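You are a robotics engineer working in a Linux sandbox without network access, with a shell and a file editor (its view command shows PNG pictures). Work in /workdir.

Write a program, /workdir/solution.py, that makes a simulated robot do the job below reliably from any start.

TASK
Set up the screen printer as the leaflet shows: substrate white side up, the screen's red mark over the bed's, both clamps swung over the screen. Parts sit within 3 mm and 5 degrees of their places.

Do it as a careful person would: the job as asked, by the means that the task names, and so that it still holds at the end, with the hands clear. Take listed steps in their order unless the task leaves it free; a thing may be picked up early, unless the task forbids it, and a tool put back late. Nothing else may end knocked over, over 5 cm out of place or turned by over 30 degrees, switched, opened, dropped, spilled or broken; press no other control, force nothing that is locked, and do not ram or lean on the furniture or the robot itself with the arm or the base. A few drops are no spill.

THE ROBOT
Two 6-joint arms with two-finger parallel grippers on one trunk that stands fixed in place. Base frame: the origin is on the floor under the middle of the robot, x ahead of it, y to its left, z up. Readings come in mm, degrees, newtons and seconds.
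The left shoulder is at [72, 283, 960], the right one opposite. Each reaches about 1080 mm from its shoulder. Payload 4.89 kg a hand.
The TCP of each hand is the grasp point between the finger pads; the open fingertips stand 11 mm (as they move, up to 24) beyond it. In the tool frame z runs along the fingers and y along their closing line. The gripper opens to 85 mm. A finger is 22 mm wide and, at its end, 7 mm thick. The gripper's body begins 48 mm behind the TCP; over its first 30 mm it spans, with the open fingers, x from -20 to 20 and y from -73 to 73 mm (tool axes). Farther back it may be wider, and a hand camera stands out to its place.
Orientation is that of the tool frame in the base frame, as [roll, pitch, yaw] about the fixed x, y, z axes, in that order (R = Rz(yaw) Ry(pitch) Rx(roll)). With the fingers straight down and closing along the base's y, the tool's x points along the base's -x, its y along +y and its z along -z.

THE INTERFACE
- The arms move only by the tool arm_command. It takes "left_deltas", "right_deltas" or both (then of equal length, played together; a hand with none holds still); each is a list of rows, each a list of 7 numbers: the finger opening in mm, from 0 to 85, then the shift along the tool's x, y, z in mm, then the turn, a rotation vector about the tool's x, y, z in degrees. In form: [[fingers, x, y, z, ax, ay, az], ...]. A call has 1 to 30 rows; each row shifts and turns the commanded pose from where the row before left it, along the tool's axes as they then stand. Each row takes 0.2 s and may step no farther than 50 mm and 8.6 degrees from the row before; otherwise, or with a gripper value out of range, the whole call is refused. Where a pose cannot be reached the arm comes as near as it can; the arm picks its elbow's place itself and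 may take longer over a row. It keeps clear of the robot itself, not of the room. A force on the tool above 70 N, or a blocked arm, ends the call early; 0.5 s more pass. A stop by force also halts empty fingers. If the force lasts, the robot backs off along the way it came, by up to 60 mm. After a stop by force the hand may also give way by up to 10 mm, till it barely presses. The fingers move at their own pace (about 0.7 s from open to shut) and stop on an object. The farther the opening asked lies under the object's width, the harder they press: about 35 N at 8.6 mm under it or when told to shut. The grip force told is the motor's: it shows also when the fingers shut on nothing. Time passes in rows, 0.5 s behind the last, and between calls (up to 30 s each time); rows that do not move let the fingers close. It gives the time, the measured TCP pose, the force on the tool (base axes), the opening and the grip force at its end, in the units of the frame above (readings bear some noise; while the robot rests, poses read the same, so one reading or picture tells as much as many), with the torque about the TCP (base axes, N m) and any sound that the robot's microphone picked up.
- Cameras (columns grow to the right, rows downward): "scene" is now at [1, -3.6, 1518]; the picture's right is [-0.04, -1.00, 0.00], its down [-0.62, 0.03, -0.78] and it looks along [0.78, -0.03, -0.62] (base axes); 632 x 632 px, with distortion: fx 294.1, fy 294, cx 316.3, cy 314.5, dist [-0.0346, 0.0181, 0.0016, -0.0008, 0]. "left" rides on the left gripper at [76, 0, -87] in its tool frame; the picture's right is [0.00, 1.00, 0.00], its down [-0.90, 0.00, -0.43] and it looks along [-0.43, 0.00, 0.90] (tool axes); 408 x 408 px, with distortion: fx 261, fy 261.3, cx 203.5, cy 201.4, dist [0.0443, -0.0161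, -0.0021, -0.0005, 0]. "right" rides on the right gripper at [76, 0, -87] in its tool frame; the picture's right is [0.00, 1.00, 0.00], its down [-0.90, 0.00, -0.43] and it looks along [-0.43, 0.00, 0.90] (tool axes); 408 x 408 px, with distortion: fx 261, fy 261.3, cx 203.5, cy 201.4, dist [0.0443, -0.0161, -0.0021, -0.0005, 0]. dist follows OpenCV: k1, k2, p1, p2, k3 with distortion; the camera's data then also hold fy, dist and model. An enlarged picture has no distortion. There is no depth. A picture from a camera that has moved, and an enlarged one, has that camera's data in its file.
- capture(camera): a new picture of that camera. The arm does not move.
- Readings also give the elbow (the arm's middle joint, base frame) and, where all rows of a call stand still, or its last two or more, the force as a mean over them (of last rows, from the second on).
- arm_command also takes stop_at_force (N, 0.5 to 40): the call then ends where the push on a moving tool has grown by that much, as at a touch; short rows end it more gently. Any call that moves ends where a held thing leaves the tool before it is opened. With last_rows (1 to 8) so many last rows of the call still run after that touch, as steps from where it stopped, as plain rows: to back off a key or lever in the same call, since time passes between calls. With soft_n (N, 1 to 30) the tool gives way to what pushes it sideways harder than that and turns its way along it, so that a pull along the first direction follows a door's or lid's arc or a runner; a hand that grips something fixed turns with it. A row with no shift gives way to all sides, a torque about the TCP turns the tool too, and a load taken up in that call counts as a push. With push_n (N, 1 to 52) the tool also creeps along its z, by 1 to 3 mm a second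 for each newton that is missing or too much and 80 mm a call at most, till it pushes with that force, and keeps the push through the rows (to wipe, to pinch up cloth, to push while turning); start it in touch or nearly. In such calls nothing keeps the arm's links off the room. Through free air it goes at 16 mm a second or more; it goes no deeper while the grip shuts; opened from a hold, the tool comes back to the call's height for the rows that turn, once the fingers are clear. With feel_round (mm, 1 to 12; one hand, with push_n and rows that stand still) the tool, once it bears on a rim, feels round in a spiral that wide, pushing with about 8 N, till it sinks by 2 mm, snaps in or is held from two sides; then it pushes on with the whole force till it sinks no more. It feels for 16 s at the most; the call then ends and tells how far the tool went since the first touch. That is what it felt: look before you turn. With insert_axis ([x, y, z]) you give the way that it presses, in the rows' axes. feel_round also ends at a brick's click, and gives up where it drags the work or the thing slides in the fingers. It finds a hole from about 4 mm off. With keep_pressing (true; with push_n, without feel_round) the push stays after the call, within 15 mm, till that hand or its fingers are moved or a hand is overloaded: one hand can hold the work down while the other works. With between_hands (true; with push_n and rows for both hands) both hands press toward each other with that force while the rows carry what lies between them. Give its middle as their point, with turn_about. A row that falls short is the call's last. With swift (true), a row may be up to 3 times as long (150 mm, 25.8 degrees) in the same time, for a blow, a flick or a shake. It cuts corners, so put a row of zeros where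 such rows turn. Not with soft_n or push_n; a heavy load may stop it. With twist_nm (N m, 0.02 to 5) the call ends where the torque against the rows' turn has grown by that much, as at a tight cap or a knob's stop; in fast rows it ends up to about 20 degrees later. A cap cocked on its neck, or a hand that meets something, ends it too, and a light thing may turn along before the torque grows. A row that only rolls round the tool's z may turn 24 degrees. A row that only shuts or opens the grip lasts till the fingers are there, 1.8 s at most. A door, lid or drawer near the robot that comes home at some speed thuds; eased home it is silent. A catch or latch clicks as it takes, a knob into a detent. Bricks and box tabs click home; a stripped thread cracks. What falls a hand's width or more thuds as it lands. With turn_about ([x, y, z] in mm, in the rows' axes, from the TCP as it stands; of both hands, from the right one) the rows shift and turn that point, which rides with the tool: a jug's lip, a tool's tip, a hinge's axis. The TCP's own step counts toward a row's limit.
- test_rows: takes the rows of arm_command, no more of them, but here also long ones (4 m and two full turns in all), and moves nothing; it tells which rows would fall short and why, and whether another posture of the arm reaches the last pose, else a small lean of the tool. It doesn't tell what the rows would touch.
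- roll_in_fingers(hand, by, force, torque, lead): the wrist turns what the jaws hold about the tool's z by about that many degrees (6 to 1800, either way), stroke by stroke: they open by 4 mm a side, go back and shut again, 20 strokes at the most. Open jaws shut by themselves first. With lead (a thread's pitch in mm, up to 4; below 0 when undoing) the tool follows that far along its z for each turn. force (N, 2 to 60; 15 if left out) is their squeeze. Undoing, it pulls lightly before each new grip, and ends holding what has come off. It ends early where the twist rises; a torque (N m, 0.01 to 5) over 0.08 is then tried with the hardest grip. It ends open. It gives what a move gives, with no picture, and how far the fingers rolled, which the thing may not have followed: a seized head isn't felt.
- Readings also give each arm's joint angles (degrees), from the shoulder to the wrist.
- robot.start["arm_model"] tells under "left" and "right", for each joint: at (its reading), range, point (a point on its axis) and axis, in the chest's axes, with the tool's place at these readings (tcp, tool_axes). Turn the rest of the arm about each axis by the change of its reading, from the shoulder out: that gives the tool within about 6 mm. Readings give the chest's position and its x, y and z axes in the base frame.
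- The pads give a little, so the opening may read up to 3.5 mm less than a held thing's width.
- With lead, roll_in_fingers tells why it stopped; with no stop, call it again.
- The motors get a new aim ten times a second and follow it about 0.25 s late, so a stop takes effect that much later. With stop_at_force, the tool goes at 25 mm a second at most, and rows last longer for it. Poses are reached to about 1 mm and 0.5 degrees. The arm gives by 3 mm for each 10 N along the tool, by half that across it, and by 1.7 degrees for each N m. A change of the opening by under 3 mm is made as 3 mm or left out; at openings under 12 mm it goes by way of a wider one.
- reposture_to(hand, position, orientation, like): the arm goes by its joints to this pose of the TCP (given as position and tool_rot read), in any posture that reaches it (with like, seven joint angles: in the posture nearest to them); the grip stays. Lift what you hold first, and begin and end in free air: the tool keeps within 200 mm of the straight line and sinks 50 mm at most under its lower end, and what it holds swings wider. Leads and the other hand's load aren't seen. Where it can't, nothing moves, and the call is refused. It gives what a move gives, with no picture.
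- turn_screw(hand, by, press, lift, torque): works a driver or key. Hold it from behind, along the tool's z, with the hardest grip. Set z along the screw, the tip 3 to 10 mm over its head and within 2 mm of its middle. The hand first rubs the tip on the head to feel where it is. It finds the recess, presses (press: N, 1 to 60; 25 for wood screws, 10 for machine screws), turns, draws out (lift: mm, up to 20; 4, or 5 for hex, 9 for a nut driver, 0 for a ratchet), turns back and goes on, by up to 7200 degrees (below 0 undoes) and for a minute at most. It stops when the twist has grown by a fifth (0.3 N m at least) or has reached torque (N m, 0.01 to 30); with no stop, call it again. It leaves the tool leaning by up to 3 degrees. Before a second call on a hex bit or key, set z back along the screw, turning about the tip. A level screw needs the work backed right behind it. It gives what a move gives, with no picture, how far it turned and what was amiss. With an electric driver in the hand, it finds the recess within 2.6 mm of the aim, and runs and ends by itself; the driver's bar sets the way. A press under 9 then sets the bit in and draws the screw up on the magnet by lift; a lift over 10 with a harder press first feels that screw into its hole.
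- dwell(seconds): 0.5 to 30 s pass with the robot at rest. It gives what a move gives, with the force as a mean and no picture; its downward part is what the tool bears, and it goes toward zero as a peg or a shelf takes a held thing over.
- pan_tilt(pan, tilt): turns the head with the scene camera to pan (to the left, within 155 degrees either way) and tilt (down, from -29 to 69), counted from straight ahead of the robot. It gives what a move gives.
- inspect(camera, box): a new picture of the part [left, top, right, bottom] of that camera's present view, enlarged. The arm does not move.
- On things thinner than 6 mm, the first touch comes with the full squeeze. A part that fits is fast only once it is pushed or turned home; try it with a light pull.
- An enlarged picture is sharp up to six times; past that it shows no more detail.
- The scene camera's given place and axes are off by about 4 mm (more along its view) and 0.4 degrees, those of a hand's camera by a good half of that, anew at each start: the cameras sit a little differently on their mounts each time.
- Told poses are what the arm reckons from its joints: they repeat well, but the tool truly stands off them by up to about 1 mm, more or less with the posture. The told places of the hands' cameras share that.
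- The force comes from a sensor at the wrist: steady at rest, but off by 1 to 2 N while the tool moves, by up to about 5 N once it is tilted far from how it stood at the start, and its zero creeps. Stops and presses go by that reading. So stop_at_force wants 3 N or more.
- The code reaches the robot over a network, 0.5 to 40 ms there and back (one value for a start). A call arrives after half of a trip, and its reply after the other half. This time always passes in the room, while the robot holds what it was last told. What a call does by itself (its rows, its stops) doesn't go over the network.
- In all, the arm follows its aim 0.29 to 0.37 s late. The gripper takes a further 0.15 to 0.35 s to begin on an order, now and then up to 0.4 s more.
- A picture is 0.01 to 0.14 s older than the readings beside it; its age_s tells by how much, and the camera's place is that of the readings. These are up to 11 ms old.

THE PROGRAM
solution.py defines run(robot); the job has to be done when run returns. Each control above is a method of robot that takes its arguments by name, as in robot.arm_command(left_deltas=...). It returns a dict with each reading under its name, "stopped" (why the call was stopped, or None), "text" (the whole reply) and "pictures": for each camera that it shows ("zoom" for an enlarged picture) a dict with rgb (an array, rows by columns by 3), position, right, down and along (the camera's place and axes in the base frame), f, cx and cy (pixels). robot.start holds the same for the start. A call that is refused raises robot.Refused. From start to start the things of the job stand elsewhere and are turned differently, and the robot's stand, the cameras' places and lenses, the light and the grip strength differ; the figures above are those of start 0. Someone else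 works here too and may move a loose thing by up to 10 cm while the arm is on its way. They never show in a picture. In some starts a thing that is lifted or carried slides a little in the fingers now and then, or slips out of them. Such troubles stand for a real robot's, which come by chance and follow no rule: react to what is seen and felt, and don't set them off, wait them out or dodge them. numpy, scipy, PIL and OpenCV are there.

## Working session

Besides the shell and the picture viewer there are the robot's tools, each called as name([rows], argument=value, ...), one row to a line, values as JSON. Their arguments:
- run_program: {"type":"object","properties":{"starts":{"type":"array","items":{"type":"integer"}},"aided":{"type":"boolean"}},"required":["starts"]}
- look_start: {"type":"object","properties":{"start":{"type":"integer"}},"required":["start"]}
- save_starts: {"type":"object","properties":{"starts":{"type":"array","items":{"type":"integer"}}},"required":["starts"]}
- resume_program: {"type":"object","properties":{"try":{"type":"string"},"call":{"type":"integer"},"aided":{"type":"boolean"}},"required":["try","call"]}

Start 0 reads:
clock: 0.0
left_position: [690.7, 342.6, 1025.7]
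left_tool_rot: [-180.0, 0.0, 180.0]
left_wrist_force: [0.0, 0.0, 0.0]
left_moment: [0.0, 0.0, 0.0]
left_opening: 85.3
left_gripper_force: 0.0
left_joint angles: [-5.2, 19.3, 0.0, 84.6, 103.9, 90.0, -5.2]
left_elbow: [200.0, 425.9, 1360.9]
right_position: [513.5, -225.2, 1061.8]
right_tool_rot: [180.0, 0.0, 180.0]
right_wrist_force: [0.0, 0.0, 0.0]
right_moment: [0.0, 0.0, 0.0]
right_opening: 85.3
right_gripper_force: 0.0
right_joint angles: [7.5, -1.1, 0.0, 103.1, 102.0, 90.0, 7.5]
right_elbow: [51.1, -413.9, 1385.0]
chest position: [-0.0, 0.1, 959.9]
chest axes: [[1.0, -0.0004, 0.0], [0.0004, 1.0, 0.0], [0.0, 0.0, 1.0]]
head pan, tilt: [-2.4, 38.3]
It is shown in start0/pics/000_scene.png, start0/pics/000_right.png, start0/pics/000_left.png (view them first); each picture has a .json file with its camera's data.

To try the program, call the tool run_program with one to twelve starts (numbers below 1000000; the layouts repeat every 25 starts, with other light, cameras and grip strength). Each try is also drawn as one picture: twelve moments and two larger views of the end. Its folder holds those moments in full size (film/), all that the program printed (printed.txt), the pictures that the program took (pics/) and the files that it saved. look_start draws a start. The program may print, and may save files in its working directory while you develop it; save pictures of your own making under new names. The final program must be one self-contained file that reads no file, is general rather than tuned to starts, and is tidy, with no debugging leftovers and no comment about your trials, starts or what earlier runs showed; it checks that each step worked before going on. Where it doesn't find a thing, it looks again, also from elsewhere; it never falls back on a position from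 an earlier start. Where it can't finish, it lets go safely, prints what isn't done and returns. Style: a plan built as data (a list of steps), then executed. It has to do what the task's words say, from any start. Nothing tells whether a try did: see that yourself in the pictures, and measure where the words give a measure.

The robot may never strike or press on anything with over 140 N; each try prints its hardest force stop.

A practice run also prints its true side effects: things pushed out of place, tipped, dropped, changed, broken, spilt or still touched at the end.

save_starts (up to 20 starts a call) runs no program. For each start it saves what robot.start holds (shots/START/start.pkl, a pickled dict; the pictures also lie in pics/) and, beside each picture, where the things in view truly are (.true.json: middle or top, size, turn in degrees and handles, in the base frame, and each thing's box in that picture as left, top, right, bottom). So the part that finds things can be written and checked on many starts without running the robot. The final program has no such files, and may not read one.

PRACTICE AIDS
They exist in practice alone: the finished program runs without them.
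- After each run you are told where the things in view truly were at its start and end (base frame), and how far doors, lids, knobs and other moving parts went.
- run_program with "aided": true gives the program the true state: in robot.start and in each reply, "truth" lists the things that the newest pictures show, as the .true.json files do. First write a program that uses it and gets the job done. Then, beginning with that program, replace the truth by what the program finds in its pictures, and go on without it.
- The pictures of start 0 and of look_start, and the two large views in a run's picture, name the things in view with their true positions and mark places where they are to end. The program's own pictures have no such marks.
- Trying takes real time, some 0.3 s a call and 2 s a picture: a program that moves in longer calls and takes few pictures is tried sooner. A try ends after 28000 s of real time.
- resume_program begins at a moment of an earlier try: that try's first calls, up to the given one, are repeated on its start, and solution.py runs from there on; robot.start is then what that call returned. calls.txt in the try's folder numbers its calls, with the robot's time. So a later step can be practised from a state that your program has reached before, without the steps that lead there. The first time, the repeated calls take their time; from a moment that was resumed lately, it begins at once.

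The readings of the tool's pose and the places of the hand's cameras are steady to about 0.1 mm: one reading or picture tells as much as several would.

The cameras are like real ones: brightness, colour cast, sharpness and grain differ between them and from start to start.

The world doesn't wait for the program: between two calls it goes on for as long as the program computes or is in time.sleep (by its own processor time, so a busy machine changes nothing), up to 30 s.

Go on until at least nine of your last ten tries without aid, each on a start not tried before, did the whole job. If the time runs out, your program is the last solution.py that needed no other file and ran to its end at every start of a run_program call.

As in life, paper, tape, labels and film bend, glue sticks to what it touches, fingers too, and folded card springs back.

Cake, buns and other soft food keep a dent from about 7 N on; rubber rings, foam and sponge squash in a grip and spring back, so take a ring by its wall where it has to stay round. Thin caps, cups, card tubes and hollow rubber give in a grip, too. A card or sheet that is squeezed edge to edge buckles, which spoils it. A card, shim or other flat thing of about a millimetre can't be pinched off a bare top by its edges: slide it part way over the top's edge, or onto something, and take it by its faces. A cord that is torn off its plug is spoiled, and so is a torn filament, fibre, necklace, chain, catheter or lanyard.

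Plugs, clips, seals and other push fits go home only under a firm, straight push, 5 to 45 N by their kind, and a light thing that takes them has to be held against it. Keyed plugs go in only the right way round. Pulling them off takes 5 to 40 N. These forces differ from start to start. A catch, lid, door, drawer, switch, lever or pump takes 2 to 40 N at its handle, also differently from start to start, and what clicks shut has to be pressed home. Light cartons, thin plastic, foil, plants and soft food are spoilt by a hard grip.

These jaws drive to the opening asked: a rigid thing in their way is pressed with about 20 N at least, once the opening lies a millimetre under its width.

```bash
cd /workdir; ls -laR . | head -50; for f in start0/pics/*.json; do echo $f; cat $f; echo; done; nproc; python3 -c "import cv2, scipy, numpy; print(cv2.__version__, scipy.__version__, numpy.__version__)"
```

```text
.:
total 16
drwxr-xr-x  4 agent agent 4096 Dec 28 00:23 .
drwxr-xr-x 22 root  root  4096 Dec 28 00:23 ..
drwxr-xr-x  2 agent agent 4096 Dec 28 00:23 pics
drwxr-xr-x  3 agent agent 4096 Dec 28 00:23 start0

./pics:
total 8
drwxr-xr-x 2 agent agent 4096 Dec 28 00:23 .
drwxr-xr-x 4 agent agent 4096 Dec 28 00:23 ..

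./start0:
total 12
drwxr-xr-x 3 agent agent 4096 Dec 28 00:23 .
drwxr-xr-x 4 agent agent 4096 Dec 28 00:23 ..
drwxr-xr-x 2 agent agent 4096 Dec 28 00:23 pics

./start0/pics:
total 1060
drwxr-xr-x 2 agent agent   4096 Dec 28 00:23 .
drwxr-xr-x 3 agent agent   4096 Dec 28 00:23 ..
-rw-r--r-- 1 agent agent    275 Jan  1  1970 000_left.json
-rw-r--r-- 1 agent agent 232545 Jan  1  1970 000_left.png
-rw-r--r-- 1 agent agent    275 Jan  1  1970 000_right.json
-rw-r--r-- 1 agent agent 233152 Jan  1  1970 000_right.png
-rw-r--r-- 1 agent agent    273 Jan  1  1970 000_scene.json
-rw-r--r-- 1 agent agent 595790 Jan  1  1970 000_scene.png
start0/pics/000_left.json
{"position": [614.6, 342.3, 1111.2], "right": [-0.0003, 1.0, -0.0007], "down": [0.9026, 0.0005, 0.4305], "along": [0.4305, -0.0004, -0.9026], "f": 261.0, "cx": 203.5, "cy": 201.4, "fy": 261.3, "dist": [0.0443, -0.0161, -0.0021, -0.0005, 0], "model": "radial", "age_s": 0.024}
start0/pics/000_right.json
{"position": [436.6, -224.2, 1149.2], "right": [0.0002, 1.0, -0.0005], "down": [0.9028, 0.0001, 0.4301], "along": [0.4301, -0.0005, -0.9028], "f": 261.0, "cx": 203.5, "cy": 201.4, "fy": 261.3, "dist": [0.0443, -0.0161, -0.0021, -0.0005, 0], "model": "radial", "age_s": 0.021}
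start0/pics/000_scene.json
{"position": [1.0, -3.6, 1518.0], "right": [-0.0422, -0.9991, 0.0], "down": [-0.6191, 0.0261, -0.7849], "along": [0.7842, -0.0331, -0.6196], "f": 294.1, "cx": 316.3, "cy": 314.5, "fy": 294.0, "dist": [-0.0346, 0.0181, 0.0016, -0.0008, 0], "model": "radial", "age_s": 0.022}
2
4.12.0 1.16.1 2.3.5
```

View /workdir/start0/pics/000_scene.png

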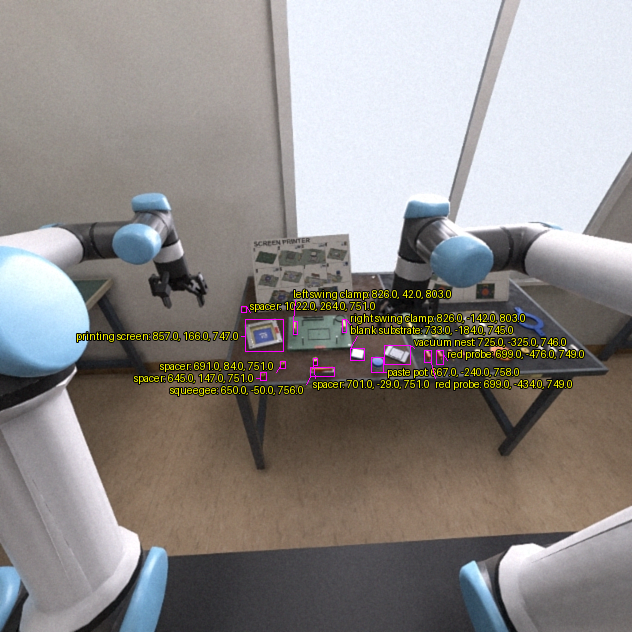

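View /workdir/start0/pics/000_right.png

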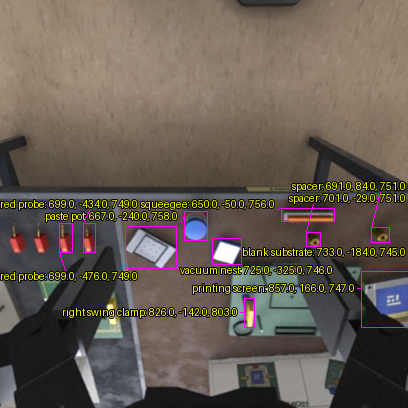

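View /workdir/start0/pics/000_left.png

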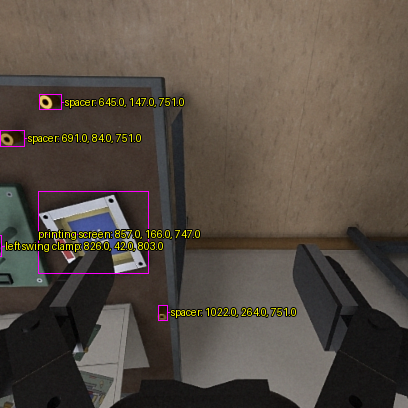

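save_starts(starts=[0,1,2,3,4,5,6,7,8,9,10,11])

```text
shots/0: start.pkl, pics/000_scene.true.json, pics/000_right.true.json, pics/000_left.true.json
shots/1: start.pkl, pics/000_scene.true.json, pics/000_right.true.json, pics/000_left.true.json
shots/2: start.pkl, pics/000_scene.true.json, pics/000_right.true.json, pics/000_left.true.json
shots/3: start.pkl, pics/000_scene.true.json, pics/000_right.true.json, pics/000_left.true.json
shots/4: start.pkl, pics/000_scene.true.json, pics/000_right.true.json, pics/000_left.true.json
shots/5: start.pkl, pics/000_scene.true.json, pics/000_right.true.json, pics/000_left.true.json
shots/6: start.pkl, pics/000_scene.true.json, pics/000_right.true.json, pics/000_left.true.json
shots/7: start.pkl, pics/000_scene.true.json, pics/000_right.true.json, pics/000_left.true.json
shots/8: start.pkl, pics/000_scene.true.json, pics/000_right.true.json, pics/000_left.true.json
shots/9: start.pkl, pics/000_scene.true.json, pics/000_right.true.json, pics/000_left.true.json
shots/10: start.pkl, pics/000_scene.true.json, pics/000_right.true.json, pics/000_left.true.json
shots/11: start.pkl, pics/000_scene.true.json, pics/000_right.true.json, pics/000_left.true.json
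```

```bash
cd /workdir; cat > solution.py <<'EOF'
import pickle
def run(robot):
    s = robot.start
    print({k: v for k, v in s.items() if k not in ('pictures',)})
    r = robot.inspect(camera="scene", box=[245, 225, 360, 315])
    print(r['text'])
    print({k: v for k, v in r.items() if k not in ('pictures',)})
    print({k: {a: (b if a != 'rgb' else b.shape) for a, b in v.items()} for k, v in r['pictures'].items()})
    r = robot.inspect(camera="scene", box=[275, 295, 365, 365])
    r = robot.inspect(camera="scene", box=[230, 290, 450, 400])
EOF
```

```text
(no output)
```

run_program(starts=[0], aided=true)

```text
start 0: the program ran to its end; ended at 0 s after 3 calls; force stops 0; side effects: none; picture: runs/002_start0/film.png
truly, at the start (base frame, mm): vacuum nest middle [725.0, -325.0, 746.0], turned -125.0 degrees; blank substrate middle [733.0, -184.0, 745.0], turned -20.0 degrees; spacer middle [1022.0, 264.0, 751.0], turned -161.0 degrees; spacer middle [701.0, -29.0, 751.0], turned -52.0 degrees; spacer middle [691.0, 84.0, 751.0], turned 61.0 degrees; spacer middle [645.0, 147.0, 751.0], turned -52.0 degrees; printing screen middle [857.0, 166.0, 747.0], turned 15.0 degrees; squeegee middle [650.0, -50.0, 756.0], turned -90.0 degrees; paste pot middle [667.0, -240.0, 758.0], turned -86.0 degrees; left swing clamp middle [826.0, 42.0, 803.0], turned to 0.0 degrees (shut 0.0, open 90.0); right swing clamp middle [826.0, -142.0, 803.0], turned to 0.0 degrees (shut 0.0, open 90.0); red probe middle [699.0, -434.0, 749.0], turned 0.0 degrees; red probe middle [699.0, -476.0, 749.0], turned 0.0 degrees
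truly, at the end (base frame, mm): vacuum nest middle [725.0, -325.0, 746.0], turned -125.0 degrees; blank substrate middle [733.0, -184.0, 745.0], turned -20.0 degrees; spacer middle [1022.0, 264.0, 751.0], turned -161.0 degrees; spacer middle [701.0, -29.0, 751.0], turned -52.0 degrees; spacer middle [691.0, 84.0, 751.0], turned 61.0 degrees; spacer middle [645.0, 147.0, 751.0], turned -52.0 degrees; printing screen middle [857.0, 166.0, 747.0], turned 15.0 degrees; squeegee middle [650.0, -50.0, 756.0], turned -90.0 degrees; paste pot middle [667.0, -240.0, 758.0], turned -86.0 degrees; left swing clamp middle [826.0, 42.0, 803.0], turned to 0.0 degrees (shut 0.0, open 90.0); right swing clamp middle [826.0, -142.0, 803.0], turned to 0.0 degrees (shut 0.0, open 90.0); red probe middle [699.0, -434.0, 749.0], turned 0.0 degrees; red probe middle [699.0, -476.0, 749.0], turned 0.0 degrees
truly, parts that move: left swing clamp turns from 0 (shut) to 90 (open) degrees: 0 at the start, 0 to 0 on the way, 0 at the end; right swing clamp turns from 0 (shut) to 90 (open) degrees: 0 at the start, 0 to 0 on the way, 0 at the end
axes': [[-1.0, 0.0, -0.0005], [0.0, 1.0, 0.0001], [0.0005, 0.0001, -1.0]]}}}
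5.47 times; it has an f, cx and cy of its own
{'stopped': None, 'text': '5.47 times; it has an f, cx and cy of its own', '5.47 times; it has an f, cx and cy of its own': '', 'truth': [{'name': 'vacuum nest', 'centre': [725.0, -325.0, 746.0], 'size': [78.0, 54.0, 13.0], 'yaw': -125.0, 'tilt': 0, 'foot_top_z': [740.0, 753.0]}, {'name': 'blank substrate', 'centre': [733.0, -184.0, 745.0], 'size': [42.0, 42.0, 11.0], 'yaw': -20.0, 'tilt': 0, 'foot_top_z': [740.0, 751.0]}, {'name': 'spacer', 'centre': [1022.0, 264.0, 751.0], 'size': [16.0, 15.0, 22.0], 'yaw': -161.0, 'tilt': 0, 'foot_top_z': [740.0, 762.0]}, {'name': 'spacer', 'centre': [701.0, -29.0, 751.0], 'size': [16.0, 15.0, 22.0], 'yaw': -52.0, 'tilt': 0, 'foot_top_z': [740.0, 762.0]}, {'name': 'spacer', 'centre': [691.0, 84.0, 751.0], 'size': [16.0, 15.0, 22.0], 'yaw': 61.0, 'tilt': 0, 'foot_top_z': [740.0, 762.0]}, {'name': 'spacer', 'centre': [645.0, 147.0, 751.0], 'size': [16.0, 15.0, 22.0], 'yaw': -52.0, 'tilt': 0, 'foot_top_z': [740.0, 762.0]}, {'name': 'printing screen', 'centre': [857.0, 166.0, 747.0], 'size': [140.0, 124.0, 14.0], 'yaw': 15.0, 'tilt': 0, 'foot_top_z': [740.0, 754.0]}, {'name': 'squeegee', 'centre': [650.0, -50.0, 756.0], 'size': [80.0, 14.0, 32.0], 'yaw': -90.0, 'tilt': 0, 'foot_top_z': [740.0, 772.0]}, {'name': 'paste pot', 'centre': [667.0, -240.0, 758.0], 'size': [38.0, 38.0, 37.0], 'yaw': -86.0, 'tilt': 0, 'foot_top_z': [740.0, 777.0]}, {'name': 'left swing clamp', 'centre': [826.0, 42.0, 803.0], 'handles': [[827.0, 42.0, 808.0]], 'moves': 'turns', 'axis': [0.0, 0.0, 1.0], 'pivot': [835.0, 42.0, 793.0], 'now': 0.0, 'shut_open': [0.0, 90.0]}, {'name': 'right swing clamp', 'centre': [826.0, -142.0, 803.0], 'handles': [[827.0, -142.0, 808.0]], 'moves': 'turns', 'axis': [0.0, 0.0, -1.0], 'pivot':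 [835.0, -142.0, 793.0], 'now': 0.0, 'shut_open': [0.0, 90.0]}, {'name': 'red probe', 'centre': [699.0, -434.0, 749.0], 'size': [53.0, 10.0, 18.0], 'yaw': 0.0, 'tilt': 0, 'foot_top_z': [740.0, 758.0]}, {'name': 'red probe', 'centre': [699.0, -476.0, 749.0], 'size': [53.0, 10.0, 18.0], 'yaw': 0.0, 'tilt': 0, 'foot_top_z': [740.0, 758.0]}]}
{'zoom': {'position': array([ 1.000e+00, -3.700e+00,  1.518e+03]), 'right': array([-0.0419, -0.9991,  0.    ]), 'down': array([-0.6191,  0.026 , -0.7849]), 'along': array([ 0.7842, -0.0328, -0.6197]), 'f': 1607.9, 'cx': 391.7, 'cy': 560.8, 'age_s': 0.028, 'rgb': (632, 632, 3)}}
```

```bash
cd /workdir; ls -R runs/002_start0 | head -40; cat runs/002_start0/printed.txt | head -c 7000; cat runs/002_start0/calls.txt
```

```text
runs/002_start0:
calls.txt
film
film.png
pics
printed.txt
solution.py

runs/002_start0/film:
00_0s.png
01_0s.png
02_0s.png
03_0s.png
04_0s.png
05_0s.png
06_0s.png
07_0s.png
08_0s.png
09_0s.png
10_0s.png
11_0s.png

runs/002_start0/pics:
000_left.json
000_left.png
000_right.json
000_right.png
000_scene.json
000_scene.png
001_zoom.json
001_zoom.png
002_zoom.json
002_zoom.png
003_zoom.json
003_zoom.png
{'stopped': None, 'text': 'clock: 0.0\nleft_position: [690.7, 342.6, 1025.7]\nleft_tool_rot: [-180.0, 0.0, 180.0]\nleft_wrist_force: [0.0, 0.0, 0.0]\nleft_moment: [0.0, 0.0, 0.0]\nleft_opening: 85.3\nleft_gripper_force: 0.0\nleft_joint angles: [-5.2, 19.3, 0.0, 84.6, 103.9, 90.0, -5.2]\nleft_elbow: [200.0, 425.9, 1360.9]\nright_position: [513.5, -225.2, 1061.8]\nright_tool_rot: [180.0, 0.0, 180.0]\nright_wrist_force: [0.0, 0.0, 0.0]\nright_moment: [0.0, 0.0, 0.0]\nright_opening: 85.3\nright_gripper_force: 0.0\nright_joint angles: [7.5, -1.1, 0.0, 103.1, 102.0, 90.0, 7.5]\nright_elbow: [51.1, -413.9, 1385.0]\nchest position: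 [-0.0, 0.1, 959.9]\nchest axes: [[1.0, -0.0004, 0.0], [0.0004, 1.0, 0.0], [0.0, 0.0, 1.0]]\nhead pan, tilt: [-2.4, 38.3]', 'clock': 0.0, 'left_position': [690.7, 342.6, 1025.7], 'left_tool_rot': [-180.0, 0.0, 180.0], 'left_wrist_force': [0.0, 0.0, 0.0], 'left_moment': [0.0, 0.0, 0.0], 'left_opening': 85.3, 'left_gripper_force': 0.0, 'left_joint angles': [-5.2, 19.3, 0.0, 84.6, 103.9, 90.0, -5.2], 'left_elbow': [200.0, 425.9, 1360.9], 'right_position': [513.5, -225.2, 1061.8], 'right_tool_rot': [180.0, 0.0, 180.0], 'right_wrist_force': [0.0, 0.0, 0.0], 'right_moment': [0.0, 0.0, 0.0], 'right_opening': 85.3, 'right_gripper_force': 0.0, 'right_joint angles': [7.5, -1.1, 0.0, 103.1, 102.0, 90.0, 7.5], 'right_elbow': [51.1, -413.9, 1385.0], 'chest position': [-0.0, 0.1, 959.9], 'chest axes': [[1.0, -0.0004, 0.0], [0.0004, 1.0, 0.0], [0.0, 0.0, 1.0]], 'head pan, tilt': [-2.4, 38.3], 'truth': [{'name': 'vacuum nest', 'centre': [725.0, -325.0, 746.0], 'size': [78.0, 54.0, 13.0], 'yaw': -125.0, 'tilt': 0, 'foot_top_z': [740.0, 753.0]}, {'name': 'blank substrate', 'centre': [733.0, -184.0, 745.0], 'size': [42.0, 42.0, 11.0], 'yaw': -20.0, 'tilt': 0, 'foot_top_z': [740.0, 751.0]}, {'name': 'spacer', 'centre': [1022.0, 264.0, 751.0], 'size': [16.0, 15.0, 22.0], 'yaw': -161.0, 'tilt': 0, 'foot_top_z': [740.0, 762.0]}, {'name': 'spacer', 'centre': [701.0, -29.0, 751.0], 'size': [16.0, 15.0, 22.0], 'yaw': -52.0, 'tilt': 0, 'foot_top_z': [740.0, 762.0]}, {'name': 'spacer', 'centre': [691.0, 84.0, 751.0], 'size': [16.0, 15.0, 22.0], 'yaw': 61.0, 'tilt': 0, 'foot_top_z': [740.0, 762.0]}, {'name': 'spacer', 'centre': [645.0, 147.0, 751.0], 'size': [16.0, 15.0, 22.0], 'yaw': -52.0, 'tilt': 0, 'foot_top_z': [740.0, 762.0]}, {'name': 'printing screen', 'centre': [857.0, 166.0, 747.0], 'size':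 [140.0, 124.0, 14.0], 'yaw': 15.0, 'tilt': 0, 'foot_top_z': [740.0, 754.0]}, {'name': 'squeegee', 'centre': [650.0, -50.0, 756.0], 'size': [80.0, 14.0, 32.0], 'yaw': -90.0, 'tilt': 0, 'foot_top_z': [740.0, 772.0]}, {'name': 'paste pot', 'centre': [667.0, -240.0, 758.0], 'size': [38.0, 38.0, 37.0], 'yaw': -86.0, 'tilt': 0, 'foot_top_z': [740.0, 777.0]}, {'name': 'left swing clamp', 'centre': [826.0, 42.0, 803.0], 'handles': [[827.0, 42.0, 808.0]], 'moves': 'turns', 'axis': [0.0, 0.0, 1.0], 'pivot': [835.0, 42.0, 793.0], 'now': 0.0, 'shut_open': [0.0, 90.0]}, {'name': 'right swing clamp', 'centre': [826.0, -142.0, 803.0], 'handles': [[827.0, -142.0, 808.0]], 'moves': 'turns', 'axis': [0.0, 0.0, -1.0], 'pivot': [835.0, -142.0, 793.0], 'now': 0.0, 'shut_open': [0.0, 90.0]}, {'name': 'red probe', 'centre': [699.0, -434.0, 749.0], 'size': [53.0, 10.0, 18.0], 'yaw': 0.0, 'tilt': 0, 'foot_top_z': [740.0, 758.0]}, {'name': 'red probe', 'centre': [699.0, -476.0, 749.0], 'size': [53.0, 10.0, 18.0], 'yaw': 0.0, 'tilt': 0, 'foot_top_z': [740.0, 758.0]}], 'arm_model': {'left': {'at': [-5.23, 19.25, 0.0, 84.59, 103.88, 89.97, -5.19], 'range': [[-170.0, 170.0], [-95.0, 112.0], [0.0, 0.0], [2.0, 164.0], [-66.0, 273.0], [-170.0, 170.0], [-175.0, 175.0]], 'point': [[60.0, 420.0, 0.0], [72.6, 282.6, 0.0], [72.6, 282.6, 0.0], [200.2, 425.8, 401.2], [579.2, 460.5, 307.4], [590.8, 334.0, 307.4], [690.4, 343.1, 207.5]], 'axis': [[0.0, 0.0, -1.0], [-0.0911, 0.9958, 0.0], [0.0, 0.0, 0.0], [-0.0911, 0.9958, 0.0], [0.0911, -0.9958, 0.0], [0.9958, 0.0911, 0.0007], [-0.0007, 0.0004, 1.0]], 'slides': [False, False, False, False, False, False, False], 'tcp': [690.5, 343.0, 65.5], 'tool_axes': [[-1.0, -0.0007, -0.0007], [-0.0007, 1.0, -0.0004], [0.0007, -0.0004, -1.0]]}, 'right': {'at': [7.52, -1.12, 0.0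, 103.08, 101.99, 90.0, 7.52], 'range': [[-170.0, 170.0], [-95.0, 112.0], [0.0, 0.0], [2.0, 164.0], [-66.0, 273.0], [-170.0, 170.0], [-175.0, 175.0]], 'point': [[60.0, -420.0, 0.0], [41.9, -283.2, 0.0], [41.9, -283.2, 0.0], [50.9, -414.1, 424.9], [431.1, -363.9, 343.7], [414.4, -238.0, 343.7], [513.6, -224.9, 243.7]], 'axis': [[0.0, 0.0, 1.0], [-0.1309, 0.9914, 0.0], [0.0, 0.0, 0.0], [-0.1309, 0.9914, 0.0], [0.1309, -0.9914, 0.0], [-0.9914, -0.1309, -0.0005], [0.0005, 0.0001, -1.0]], 'slides': [False, False, False, False, False, False, False], 'tcp': [513.7, -224.9, 101.7], 'tool_axes': [[-1.0, 0.0, -0.0005], [0.0, 1.0, 0.0001], [0.0005, 0.0001, -1.0]]}}}
5.47 times; it has an f, cx and cy of its own
{'stopped': None, 'text': '5.47 times; it has an f, cx and cy of its own', '5.47 times; it has an f, cx and cy of its own': '', 'truth': [{'name': 'vacuum nest', 'centre': [725.0, -325.0, 746.0], 'size': [78.0, 54.0, 13.0], 'yaw': -125.0, 'tilt': 0, 'foot_top_z': [740.0, 753.0]}, {'name': 'blank substrate', 'centre': [733.0, -184.0, 745.0], 'size': [42.0, 42.0, 11.0], 'yaw': -20.0, 'tilt': 0, 'foot_top_z': [740.0, 751.0]}, {'name': 'spacer', 'centre': [1022.0, 264.0, 751.0], 'size': [16.0, 15.0, 22.0], 'yaw': -161.0, 'tilt': 0, 'foot_top_z': [740.0, 762.0]}, {'name': 'spacer', 'centre': [701.0, -29.0, 751.0], 'size': [16.0, 15.0, 22.0], 'yaw': -52.0, 'tilt': 0, 'foot_top_z': [740.0, 762.0]}, {'name': 'spacer', 'centre': [691.0, 84.0, 751.0], 'size': [16.0, 15.0, 22.0], 'yaw': 61.0, 'tilt': 0, 'foot_top_z': [740.0, 762.0]}, {'name': 'spacer', 'centre': [645.0, 147.0, 751.0], 'size': [16.0, 15.0, 22.0], 'yaw': -52.0, 'tilt': 0, 'foot_top_z': [740.0, 762.0]}, {'name': 'printing screen', 'centre': [857.0, 166.0, 747.0], 'size': [140.0, 124.0, 14.0], 'yaw': 15.0, 'tilt': 0, 'foot_top_z':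 [740.0, 754.0]}, {'name': 'squeegee', 'centre': [650.0, -50.0, 756.0], 'size': [80.0, 14.0, 32.0], 'yaw': -90.0, 'tilt': 0, 'foot_top_z': [740.0, 772.0]}, {'name': 'paste pot', 'centre': [667.0, -240.0, 758.0], 'size': [38.0, 38.0, 37.0], 'yaw': -86.0, 'tilt': 0, 'foot_top_z': [740.0, 777.0]}, {'name': 'left swing clamp', 'centre': [826.0, 42.0, 803.0], 'handles': [[827.0, 42.0, 808.0]], 'moves': 'turns', 'axis': [0.0, 0.0, 1.0], 'pivot': [835.0, 42.0, 793.0], 'now': 0.0, 'shut_open': [0.0, 90.0]}, {'name': 'right swing clamp', 'centre': [826.0, -142.0, 803.0], 'handles': [[827.0, -142.0, 808.0]], 'moves': 'turns', 'axis': [0.0, 0.0, -1.0], 'pivot': [835.0, -142.0, 793.0], 'now': 0.0, 'shut_open': [0.0, 90.0]}, {'name': 'red probe', 'centre': [699.0, -434.0, 749.0], 'size': [53.0, 10.0, 18.0], 'yaw': 0.0, 'tilt': 0, 'foot_top_z': [740.0, 758.0]}, {'name': 'red probe', 'centre': [699.0, -476.0, 749.0], 'size': [53.0, 10.0, 18.0], 'yaw': 0.0,1 0.0 s inspect
2 0.1 s inspect
3 0.1 s inspect
```

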